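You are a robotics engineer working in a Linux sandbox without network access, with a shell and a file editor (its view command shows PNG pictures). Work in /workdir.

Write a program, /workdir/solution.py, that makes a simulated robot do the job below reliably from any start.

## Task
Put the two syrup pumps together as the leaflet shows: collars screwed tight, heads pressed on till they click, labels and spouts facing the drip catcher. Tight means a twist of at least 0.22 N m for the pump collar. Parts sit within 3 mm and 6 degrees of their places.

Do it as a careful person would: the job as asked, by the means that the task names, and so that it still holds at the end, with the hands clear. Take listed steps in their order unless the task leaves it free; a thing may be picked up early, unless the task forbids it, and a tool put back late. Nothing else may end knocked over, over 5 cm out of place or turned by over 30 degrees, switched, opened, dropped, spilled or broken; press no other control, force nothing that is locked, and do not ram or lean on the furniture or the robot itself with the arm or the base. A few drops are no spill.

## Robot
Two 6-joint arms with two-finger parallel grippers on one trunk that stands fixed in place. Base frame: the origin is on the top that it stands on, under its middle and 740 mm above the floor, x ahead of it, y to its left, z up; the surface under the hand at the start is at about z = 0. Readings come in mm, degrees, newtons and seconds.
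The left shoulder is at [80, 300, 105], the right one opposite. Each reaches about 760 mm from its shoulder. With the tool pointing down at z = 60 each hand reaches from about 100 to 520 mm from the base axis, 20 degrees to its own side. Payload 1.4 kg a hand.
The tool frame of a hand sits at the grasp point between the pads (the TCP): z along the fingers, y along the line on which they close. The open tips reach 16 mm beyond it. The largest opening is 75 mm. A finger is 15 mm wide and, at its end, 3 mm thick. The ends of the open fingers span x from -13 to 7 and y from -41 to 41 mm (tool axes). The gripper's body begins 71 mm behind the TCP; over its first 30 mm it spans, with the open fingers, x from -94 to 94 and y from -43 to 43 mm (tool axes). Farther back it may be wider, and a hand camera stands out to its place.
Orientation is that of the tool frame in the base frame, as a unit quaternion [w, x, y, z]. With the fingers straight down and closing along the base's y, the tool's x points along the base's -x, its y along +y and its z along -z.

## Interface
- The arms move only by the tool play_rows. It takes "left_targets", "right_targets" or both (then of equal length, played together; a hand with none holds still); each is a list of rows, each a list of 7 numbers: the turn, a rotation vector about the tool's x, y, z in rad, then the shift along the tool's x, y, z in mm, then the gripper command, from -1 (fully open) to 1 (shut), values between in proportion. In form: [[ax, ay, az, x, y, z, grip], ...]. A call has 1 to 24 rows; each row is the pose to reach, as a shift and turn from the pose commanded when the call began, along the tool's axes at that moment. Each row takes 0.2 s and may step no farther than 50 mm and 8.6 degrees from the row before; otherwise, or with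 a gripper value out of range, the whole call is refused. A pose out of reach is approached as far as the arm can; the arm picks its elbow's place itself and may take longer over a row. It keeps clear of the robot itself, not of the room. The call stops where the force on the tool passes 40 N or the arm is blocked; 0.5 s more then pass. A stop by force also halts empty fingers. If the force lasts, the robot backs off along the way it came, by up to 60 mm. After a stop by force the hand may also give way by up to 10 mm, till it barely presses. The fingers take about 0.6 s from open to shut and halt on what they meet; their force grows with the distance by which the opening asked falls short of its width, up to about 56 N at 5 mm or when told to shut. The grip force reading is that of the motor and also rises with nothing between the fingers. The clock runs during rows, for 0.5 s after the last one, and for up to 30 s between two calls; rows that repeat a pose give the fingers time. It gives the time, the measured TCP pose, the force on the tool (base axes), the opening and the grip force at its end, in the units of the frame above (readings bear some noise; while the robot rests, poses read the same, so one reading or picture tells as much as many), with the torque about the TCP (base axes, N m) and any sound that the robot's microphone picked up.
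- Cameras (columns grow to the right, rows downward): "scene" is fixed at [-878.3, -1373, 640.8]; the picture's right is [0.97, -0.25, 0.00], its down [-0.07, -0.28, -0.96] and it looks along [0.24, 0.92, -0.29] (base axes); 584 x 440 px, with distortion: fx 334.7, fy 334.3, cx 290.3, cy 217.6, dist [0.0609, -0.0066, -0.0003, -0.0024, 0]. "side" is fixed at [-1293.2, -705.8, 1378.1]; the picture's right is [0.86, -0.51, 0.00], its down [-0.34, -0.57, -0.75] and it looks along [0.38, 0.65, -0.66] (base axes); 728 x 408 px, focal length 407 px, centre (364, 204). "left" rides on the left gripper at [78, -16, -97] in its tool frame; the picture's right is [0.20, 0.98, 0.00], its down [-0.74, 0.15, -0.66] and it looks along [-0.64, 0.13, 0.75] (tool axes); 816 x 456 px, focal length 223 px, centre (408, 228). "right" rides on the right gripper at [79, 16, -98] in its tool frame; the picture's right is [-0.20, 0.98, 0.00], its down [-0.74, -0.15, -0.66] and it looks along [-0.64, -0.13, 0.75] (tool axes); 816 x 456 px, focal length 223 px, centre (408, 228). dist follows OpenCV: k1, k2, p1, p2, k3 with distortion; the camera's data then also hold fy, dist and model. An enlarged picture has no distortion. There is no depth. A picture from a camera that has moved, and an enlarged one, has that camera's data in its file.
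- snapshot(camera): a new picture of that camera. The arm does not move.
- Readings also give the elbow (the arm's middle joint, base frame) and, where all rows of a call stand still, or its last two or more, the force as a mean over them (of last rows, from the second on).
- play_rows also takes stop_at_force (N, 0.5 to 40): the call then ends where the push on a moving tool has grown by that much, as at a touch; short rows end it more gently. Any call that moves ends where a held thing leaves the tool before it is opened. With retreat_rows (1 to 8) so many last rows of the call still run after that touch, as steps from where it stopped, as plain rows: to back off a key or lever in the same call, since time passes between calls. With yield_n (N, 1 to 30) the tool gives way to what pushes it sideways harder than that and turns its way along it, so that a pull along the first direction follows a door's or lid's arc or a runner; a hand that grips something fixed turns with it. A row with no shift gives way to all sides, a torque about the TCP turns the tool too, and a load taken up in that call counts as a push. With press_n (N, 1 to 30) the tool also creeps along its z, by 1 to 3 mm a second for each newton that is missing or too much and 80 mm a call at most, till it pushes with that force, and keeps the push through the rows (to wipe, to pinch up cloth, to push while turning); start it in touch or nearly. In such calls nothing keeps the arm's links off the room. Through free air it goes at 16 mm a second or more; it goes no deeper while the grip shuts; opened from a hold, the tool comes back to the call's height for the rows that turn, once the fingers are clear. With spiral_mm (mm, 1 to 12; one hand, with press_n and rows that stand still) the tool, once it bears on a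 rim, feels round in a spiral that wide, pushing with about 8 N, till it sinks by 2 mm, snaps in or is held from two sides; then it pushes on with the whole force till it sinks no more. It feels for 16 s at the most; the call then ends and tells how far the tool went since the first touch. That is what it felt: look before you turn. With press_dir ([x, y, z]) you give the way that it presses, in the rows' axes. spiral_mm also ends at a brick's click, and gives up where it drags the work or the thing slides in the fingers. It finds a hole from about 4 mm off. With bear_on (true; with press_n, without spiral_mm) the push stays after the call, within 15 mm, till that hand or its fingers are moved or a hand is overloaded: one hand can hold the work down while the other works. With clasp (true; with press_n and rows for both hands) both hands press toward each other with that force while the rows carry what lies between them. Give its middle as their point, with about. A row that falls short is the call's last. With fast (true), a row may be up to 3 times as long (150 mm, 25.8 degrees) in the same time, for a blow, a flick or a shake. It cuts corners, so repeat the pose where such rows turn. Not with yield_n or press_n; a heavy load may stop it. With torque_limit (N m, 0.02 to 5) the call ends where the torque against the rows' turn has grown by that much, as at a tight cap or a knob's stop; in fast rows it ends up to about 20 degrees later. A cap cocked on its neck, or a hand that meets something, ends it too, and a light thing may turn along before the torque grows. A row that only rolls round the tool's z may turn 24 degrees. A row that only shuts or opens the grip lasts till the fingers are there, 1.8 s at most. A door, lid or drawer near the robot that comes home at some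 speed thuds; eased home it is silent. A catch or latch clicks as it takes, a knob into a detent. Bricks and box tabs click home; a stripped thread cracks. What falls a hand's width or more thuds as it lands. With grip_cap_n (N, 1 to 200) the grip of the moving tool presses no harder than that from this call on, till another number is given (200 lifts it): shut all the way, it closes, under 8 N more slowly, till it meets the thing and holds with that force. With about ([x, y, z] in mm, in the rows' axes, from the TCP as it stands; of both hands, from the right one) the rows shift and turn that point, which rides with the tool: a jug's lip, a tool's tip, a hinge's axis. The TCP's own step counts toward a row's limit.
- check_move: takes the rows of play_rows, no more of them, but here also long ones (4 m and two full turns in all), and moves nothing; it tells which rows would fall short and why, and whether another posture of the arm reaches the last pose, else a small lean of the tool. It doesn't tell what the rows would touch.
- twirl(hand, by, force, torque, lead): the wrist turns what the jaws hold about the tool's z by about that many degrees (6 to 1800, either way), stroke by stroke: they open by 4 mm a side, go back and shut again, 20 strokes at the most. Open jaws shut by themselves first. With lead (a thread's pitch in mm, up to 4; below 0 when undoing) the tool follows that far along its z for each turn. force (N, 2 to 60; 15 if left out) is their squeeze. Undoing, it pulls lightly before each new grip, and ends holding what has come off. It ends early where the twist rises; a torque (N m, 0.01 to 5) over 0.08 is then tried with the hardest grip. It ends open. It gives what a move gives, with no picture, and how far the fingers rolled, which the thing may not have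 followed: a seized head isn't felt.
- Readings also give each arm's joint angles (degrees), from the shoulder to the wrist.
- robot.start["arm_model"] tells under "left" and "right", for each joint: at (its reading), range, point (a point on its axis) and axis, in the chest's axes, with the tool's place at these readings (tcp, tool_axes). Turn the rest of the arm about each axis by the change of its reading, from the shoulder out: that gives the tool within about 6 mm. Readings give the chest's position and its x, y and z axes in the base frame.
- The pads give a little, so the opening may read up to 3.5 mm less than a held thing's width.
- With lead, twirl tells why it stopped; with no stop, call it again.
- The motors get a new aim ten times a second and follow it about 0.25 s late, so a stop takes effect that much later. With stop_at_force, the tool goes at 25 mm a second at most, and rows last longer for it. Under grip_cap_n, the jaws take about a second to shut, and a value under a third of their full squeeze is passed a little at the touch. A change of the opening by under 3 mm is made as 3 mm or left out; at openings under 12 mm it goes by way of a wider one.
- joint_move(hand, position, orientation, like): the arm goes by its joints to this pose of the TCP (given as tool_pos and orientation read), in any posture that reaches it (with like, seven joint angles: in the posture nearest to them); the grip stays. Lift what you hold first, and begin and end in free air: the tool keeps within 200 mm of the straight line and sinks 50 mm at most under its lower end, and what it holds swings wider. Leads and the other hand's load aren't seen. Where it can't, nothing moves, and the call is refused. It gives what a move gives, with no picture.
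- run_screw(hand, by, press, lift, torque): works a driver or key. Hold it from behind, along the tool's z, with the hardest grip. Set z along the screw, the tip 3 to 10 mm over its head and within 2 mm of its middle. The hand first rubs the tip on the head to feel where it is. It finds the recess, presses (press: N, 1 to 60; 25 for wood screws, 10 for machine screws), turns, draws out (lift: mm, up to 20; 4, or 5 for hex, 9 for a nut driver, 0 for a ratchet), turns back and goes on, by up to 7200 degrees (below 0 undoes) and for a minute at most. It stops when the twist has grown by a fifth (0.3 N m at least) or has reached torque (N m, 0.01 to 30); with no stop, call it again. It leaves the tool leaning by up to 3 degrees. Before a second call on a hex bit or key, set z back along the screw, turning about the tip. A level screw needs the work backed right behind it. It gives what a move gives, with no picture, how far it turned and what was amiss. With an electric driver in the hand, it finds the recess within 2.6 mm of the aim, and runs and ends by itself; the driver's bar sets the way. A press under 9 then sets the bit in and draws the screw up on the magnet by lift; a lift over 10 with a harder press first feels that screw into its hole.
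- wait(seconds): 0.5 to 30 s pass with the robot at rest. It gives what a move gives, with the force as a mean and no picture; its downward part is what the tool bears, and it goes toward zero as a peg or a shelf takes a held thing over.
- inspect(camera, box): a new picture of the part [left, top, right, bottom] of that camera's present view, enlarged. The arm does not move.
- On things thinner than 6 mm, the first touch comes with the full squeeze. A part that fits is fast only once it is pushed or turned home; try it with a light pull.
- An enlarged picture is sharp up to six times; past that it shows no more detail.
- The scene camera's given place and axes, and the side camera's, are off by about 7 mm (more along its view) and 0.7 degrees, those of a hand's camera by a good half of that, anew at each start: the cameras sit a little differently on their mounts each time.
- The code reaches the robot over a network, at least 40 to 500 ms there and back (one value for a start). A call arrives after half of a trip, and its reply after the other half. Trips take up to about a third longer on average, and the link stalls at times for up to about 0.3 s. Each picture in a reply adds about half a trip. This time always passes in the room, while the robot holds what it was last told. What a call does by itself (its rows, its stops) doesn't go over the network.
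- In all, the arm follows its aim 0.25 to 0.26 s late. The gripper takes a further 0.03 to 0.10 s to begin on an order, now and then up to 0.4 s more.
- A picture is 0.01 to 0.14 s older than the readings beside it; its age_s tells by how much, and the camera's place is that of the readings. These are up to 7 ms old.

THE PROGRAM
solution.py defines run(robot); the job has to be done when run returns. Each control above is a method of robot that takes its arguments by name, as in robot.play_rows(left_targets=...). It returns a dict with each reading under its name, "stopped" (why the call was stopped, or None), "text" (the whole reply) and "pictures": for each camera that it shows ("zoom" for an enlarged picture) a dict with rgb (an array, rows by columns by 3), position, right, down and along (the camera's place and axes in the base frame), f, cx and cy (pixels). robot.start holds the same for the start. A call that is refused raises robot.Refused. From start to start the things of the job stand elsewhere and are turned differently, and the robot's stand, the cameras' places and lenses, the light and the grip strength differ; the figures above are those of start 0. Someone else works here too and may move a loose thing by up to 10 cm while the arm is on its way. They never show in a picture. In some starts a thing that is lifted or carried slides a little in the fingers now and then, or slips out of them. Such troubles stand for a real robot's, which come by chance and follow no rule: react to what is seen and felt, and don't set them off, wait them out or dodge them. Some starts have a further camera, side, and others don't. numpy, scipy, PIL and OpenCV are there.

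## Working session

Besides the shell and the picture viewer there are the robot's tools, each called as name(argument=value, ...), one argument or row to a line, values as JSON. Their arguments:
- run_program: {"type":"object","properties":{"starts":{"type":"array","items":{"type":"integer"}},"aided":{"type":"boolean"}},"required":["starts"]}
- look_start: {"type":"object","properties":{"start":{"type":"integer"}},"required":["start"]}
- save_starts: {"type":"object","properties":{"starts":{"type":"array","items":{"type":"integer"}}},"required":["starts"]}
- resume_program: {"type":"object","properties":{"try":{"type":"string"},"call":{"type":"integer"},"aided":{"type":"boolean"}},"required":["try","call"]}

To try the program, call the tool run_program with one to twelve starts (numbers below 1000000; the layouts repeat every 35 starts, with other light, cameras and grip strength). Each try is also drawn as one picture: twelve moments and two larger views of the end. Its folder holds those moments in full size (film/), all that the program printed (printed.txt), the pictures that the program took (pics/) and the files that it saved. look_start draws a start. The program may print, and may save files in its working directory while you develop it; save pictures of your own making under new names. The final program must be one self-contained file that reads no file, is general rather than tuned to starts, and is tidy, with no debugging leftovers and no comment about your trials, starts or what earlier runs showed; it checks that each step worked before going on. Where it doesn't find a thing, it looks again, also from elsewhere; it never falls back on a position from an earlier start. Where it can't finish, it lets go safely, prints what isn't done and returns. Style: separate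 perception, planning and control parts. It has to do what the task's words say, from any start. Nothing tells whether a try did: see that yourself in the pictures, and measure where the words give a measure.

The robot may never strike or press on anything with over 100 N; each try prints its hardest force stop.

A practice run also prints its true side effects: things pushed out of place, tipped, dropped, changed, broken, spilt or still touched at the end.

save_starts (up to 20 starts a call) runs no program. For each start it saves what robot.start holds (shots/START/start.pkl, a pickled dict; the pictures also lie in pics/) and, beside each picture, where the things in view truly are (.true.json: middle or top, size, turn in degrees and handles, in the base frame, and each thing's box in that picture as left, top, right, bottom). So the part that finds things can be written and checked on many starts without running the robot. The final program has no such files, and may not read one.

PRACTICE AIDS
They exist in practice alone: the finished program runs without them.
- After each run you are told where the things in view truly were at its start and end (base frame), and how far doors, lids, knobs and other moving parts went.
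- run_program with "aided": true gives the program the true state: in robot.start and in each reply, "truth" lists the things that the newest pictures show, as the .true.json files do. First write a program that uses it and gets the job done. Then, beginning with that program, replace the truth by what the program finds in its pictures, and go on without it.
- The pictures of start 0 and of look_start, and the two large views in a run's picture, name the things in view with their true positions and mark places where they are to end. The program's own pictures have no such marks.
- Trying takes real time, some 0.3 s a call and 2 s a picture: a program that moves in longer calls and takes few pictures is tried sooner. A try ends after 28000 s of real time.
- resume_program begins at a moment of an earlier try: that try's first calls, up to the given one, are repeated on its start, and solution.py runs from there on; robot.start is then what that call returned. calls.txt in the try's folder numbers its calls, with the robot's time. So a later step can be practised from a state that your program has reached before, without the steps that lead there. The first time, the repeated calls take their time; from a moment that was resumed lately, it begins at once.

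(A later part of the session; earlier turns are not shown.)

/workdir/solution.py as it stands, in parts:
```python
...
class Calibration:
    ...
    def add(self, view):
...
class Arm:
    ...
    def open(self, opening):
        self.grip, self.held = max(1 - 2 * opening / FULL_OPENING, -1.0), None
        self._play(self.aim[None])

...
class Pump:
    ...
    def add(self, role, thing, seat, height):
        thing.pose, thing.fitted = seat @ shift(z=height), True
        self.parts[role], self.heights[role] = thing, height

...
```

```bash
cd /workdir && python3 - <<'P'
import glob,json
for s in (228,18):
    seen=set()
    for f in glob.glob(f'shots/{s}/pics/*.true.json'):
        for t in json.load(open(f))['things']:
            if 'divider' in t['name']: seen.add((t['name'],tuple(t['centre']),t['yaw']))
    print(s,sorted(seen))
P
md5sum solution.py old/final_057.py runs/059_start228/solution.py
```

```text
228 []
18 []
6e70e7b679b42b22e90a8bb000250337  solution.py
6e70e7b679b42b22e90a8bb000250337  old/final_057.py
6e70e7b679b42b22e90a8bb000250337  runs/059_start228/solution.py
```

```bash
cd /workdir && ls runs/059_start228/film; ls runs/059_start228/pics | grep "right.png" | head -12; python3 - <<'P'
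import cv2,glob,numpy as np,json
X=np.array([230,-465,10.]);ims=[]
for f in sorted(glob.glob('runs/059_start228/pics/0[0-3]?_right.png')):
    p=json.load(open(f[:-3]+'json'));d=X-p['position'];z=d@p['along'];u,v=p['cx']+p['f']*(d@p['right'])/z,p['cy']+p['f']*(d@p['down'])/z
    if z>0 and 0<u<816 and 0<v<456:
        im=cv2.imread(f);cv2.putText(im,f.split('/')[-1],(8,30),0,1,(0,0,255),2);ims.append(cv2.resize(im,(612,342)));print(f,round(u),round(v))
F=sorted(glob.glob('runs/059_start228/film/*.png'))
ims=ims[:4]+[np.zeros((342,612,3),np.uint8)]*(4-len(ims[:4]))+[cv2.resize(cv2.imread(f),(612,342)) for f in (F[0],F[11] if len(F)>11 else F[-1])]
cv2.imwrite('pics/a.png',np.vstack([np.hstack(ims[i:i+2]) for i in (0,2,4)]))
P
```

```text
00_0s.png
01_56s.png
02_125s.png
03_198s.png
04_273s.png
05_416s.png
06_576s.png
07_832s.png
08_971s.png
09_1194s.png
10_1395s.png
11_1651s.png
000_right.png
029_right.png
032_right.png
034_right.png
037_right.png
041_right.png
043_right.png
046_right.png
048_right.png
262_right.png
runs/059_start228/pics/034_right.png 220 338
runs/059_start228/pics/037_right.png 377 250
```

View /workdir/pics/a.png

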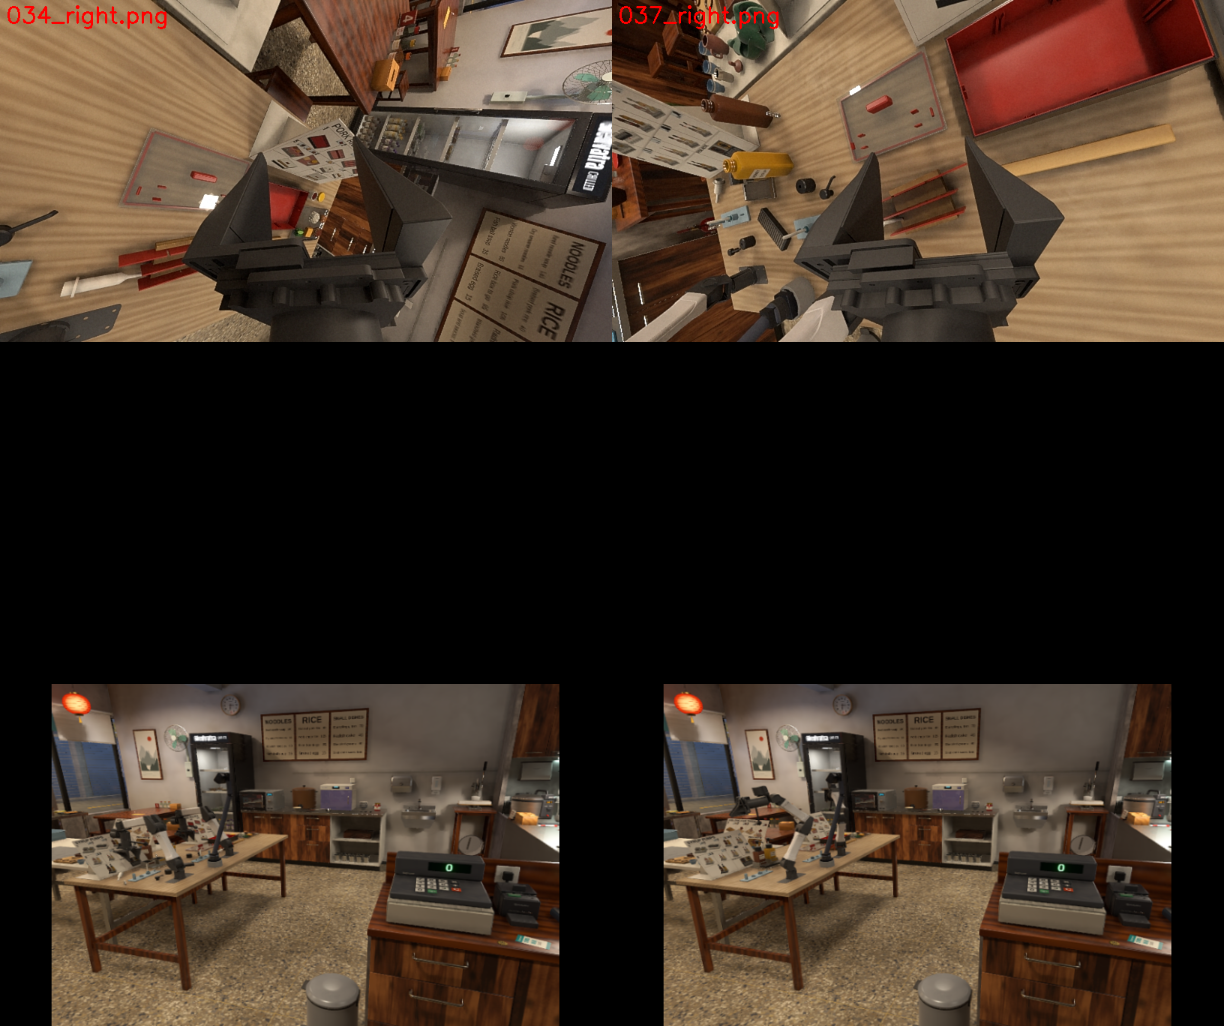

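```bash
cd /workdir && md5sum solution.py old/final_057.py && wc -l solution.py && python3 -c "import ast;ast.parse(open('solution.py').read());print('parses')" && grep -nE "open\(|pickle|np\.load|imread|imwrite|truth" solution.py | head; ls -d runs/* tries/* 2>/dev/null | tail -5; ls
```

```text
6e70e7b679b42b22e90a8bb000250337  solution.py
6e70e7b679b42b22e90a8bb000250337  old/final_057.py
3124 solution.py
parses
2241:    def open(self, opening):
2506:    arm.open(arm.opening + 2 + spare)
2520:    arm.open(move.grasp.hold.width + SPARE_OPENING)
2567:    giver.open(giver.opening + SPARE_OPENING)
2624:    arm.open(FULL_OPENING)
2640:    arm.open(FULL_OPENING)
runs/059_start225
runs/059_start226
runs/059_start227
runs/059_start228
runs/059_start229
arm1.py
ba0.py
ba1.py
bias.py
body1.py
body2.py
body3.py
body4.py
body5.py
br1.py
br2.py
build.sh
c1.py
calls.py
coil0.py
coil1.py
contacts.py
dbg1.py
dbg2.py
dbg3.py
design.py
dev.py
devlog.py
dims.py
edge.py
edit.py
ev.sh
exp1.py
exp10.py
exp11.py
exp12.py
exp13.py
exp14.py
exp15.py
exp16.py
exp17.py
exp18.py
exp19.py
exp2.py
exp20.py
exp21.py
exp22.py
exp3.py
exp4.py
exp5.py
exp6.py
exp7.py
exp8.py
exp9.py
fit1.py
gr1.py
gr2.py
gr3.py
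gr4.py
gr5.py
ho.py
ho2.py
kin0.py
kn1.py
lab.py
lb1.py
lb2.py
lg.sh
lo1.py
lo2.py
mem1.py
mem2.py
mkreplay.py
mock.py
mont.py
nt.sh
old
pics
pl.py
probe.py
probe2.py
refit.py
res.sh
riv.py
runs
sb.sh
shapefit.py
shots
show.py
sm.sh
solution.py
sp1.py
src
st1.py
st2.py
st3.py
st4.py
st5.py
st6.py
stale.py
start0
stats.py
summ.py
sv1.py
sv2.py
sv3.py
sv4.py
t.py
t1.py
t2.py
t3.py
tfind.py
tplan.py
tr.py
tw.py
unused.py
```

save_starts(
  starts=[228],
)

```text
shots/228: start.pkl, pics/000_scene.true.json, pics/000_right.true.json, pics/000_left.true.json, pics/000_side.true.json
```

```bash
cd /workdir && python3 - <<'E'
import json,glob
seen=set()
for f in sorted(glob.glob('shots/228/pics/*.true.json')):
    d=json.load(open(f))
    items=d if isinstance(d,list) else d.get('things',d)
    if isinstance(items,dict): items=[dict(name=k,**v) if isinstance(v,dict) else {'name':k,'v':v} for k,v in items.items()]
    for t in items:
        n=t.get('name')
        if n in seen: continue
        seen.add(n)
        print({k:v for k,v in t.items() if k not in('box','handles')})
E
ls runs/059_start228; for f in runs/059_start228/*.txt; do case $f in *calls.txt) ;; *) echo == $f; cut -c1-600 $f | head -60;; esac; done
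```

```text
{'name': 'syrup stand', 'centre': [391.0, 107.0, 24.0], 'size': [176.0, 132.0, 48.0], 'yaw': -97.0, 'tilt': 0, 'foot_top_z': [0.0, 48.0]}
{'name': 'drip catcher', 'centre': [218.0, 70.0, 9.0], 'size': [160.0, 54.0, 17.0], 'yaw': 40.0, 'tilt': 0, 'foot_top_z': [0.0, 17.0]}
{'name': 'brown sugar jar', 'centre': [576.0, -17.0, 67.0], 'size': [56.0, 56.0, 134.0], 'yaw': -158.0, 'tilt': 0, 'foot_top_z': [0.0, 134.0]}
{'name': 'pump barrel', 'centre': [418.0, 402.0, 11.0], 'size': [32.0, 32.0, 133.0], 'yaw': 36.0, 'tilt': 85, 'foot_top_z': [-14.0, 36.0]}
{'name': 'pump spring', 'centre': [281.0, 500.0, 15.0], 'size': [14.0, 14.0, 30.0], 'yaw': -117.0, 'tilt': 0, 'foot_top_z': [0.0, 30.0]}
{'name': 'pump plunger', 'centre': [295.0, 302.0, 46.0], 'size': [16.0, 16.0, 75.0], 'yaw': -90.0, 'tilt': 0, 'foot_top_z': [8.0, 83.0]}
{'name': 'honey jar', 'centre': [402.0, -63.0, 67.0], 'size': [56.0, 56.0, 134.0], 'yaw': -69.0, 'tilt': 0, 'foot_top_z': [0.0, 134.0]}
{'name': 'pump collar', 'centre': [190.0, 243.0, 16.0], 'size': [42.0, 42.0, 31.0], 'yaw': -62.0, 'tilt': 0, 'foot_top_z': [0.0, 31.0]}
{'name': 'pump head', 'centre': [167.0, 350.0, 14.0], 'size': [28.0, 72.0, 27.0], 'yaw': 4.0, 'tilt': 0, 'foot_top_z': [0.0, 27.0]}
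{'name': 'parts drainer', 'centre': [295.0, 330.0, 24.0], 'size': [220.0, 60.0, 48.0], 'yaw': -90.0, 'tilt': 0, 'foot_top_z': [0.0, 48.0]}
{'name': 'rice box cover', 'centre': [413.0, -450.0, 18.0], 'size': [245.0, 170.0, 35.0], 'yaw': -90.0, 'tilt': 0, 'foot_top_z': [0.0, 35.0]}
{'name': 'leaflet', 'centre': [592.0, 266.0, 133.0], 'size': [420.0, 193.0, 265.0], 'yaw': -89.0, 'tilt': 0, 'foot_top_z': [0.0, 265.0]}
calls.txt
film
film.png
pics
printed.txt
solution.py
== runs/059_start228/printed.txt
Both pumps are assembled.
```

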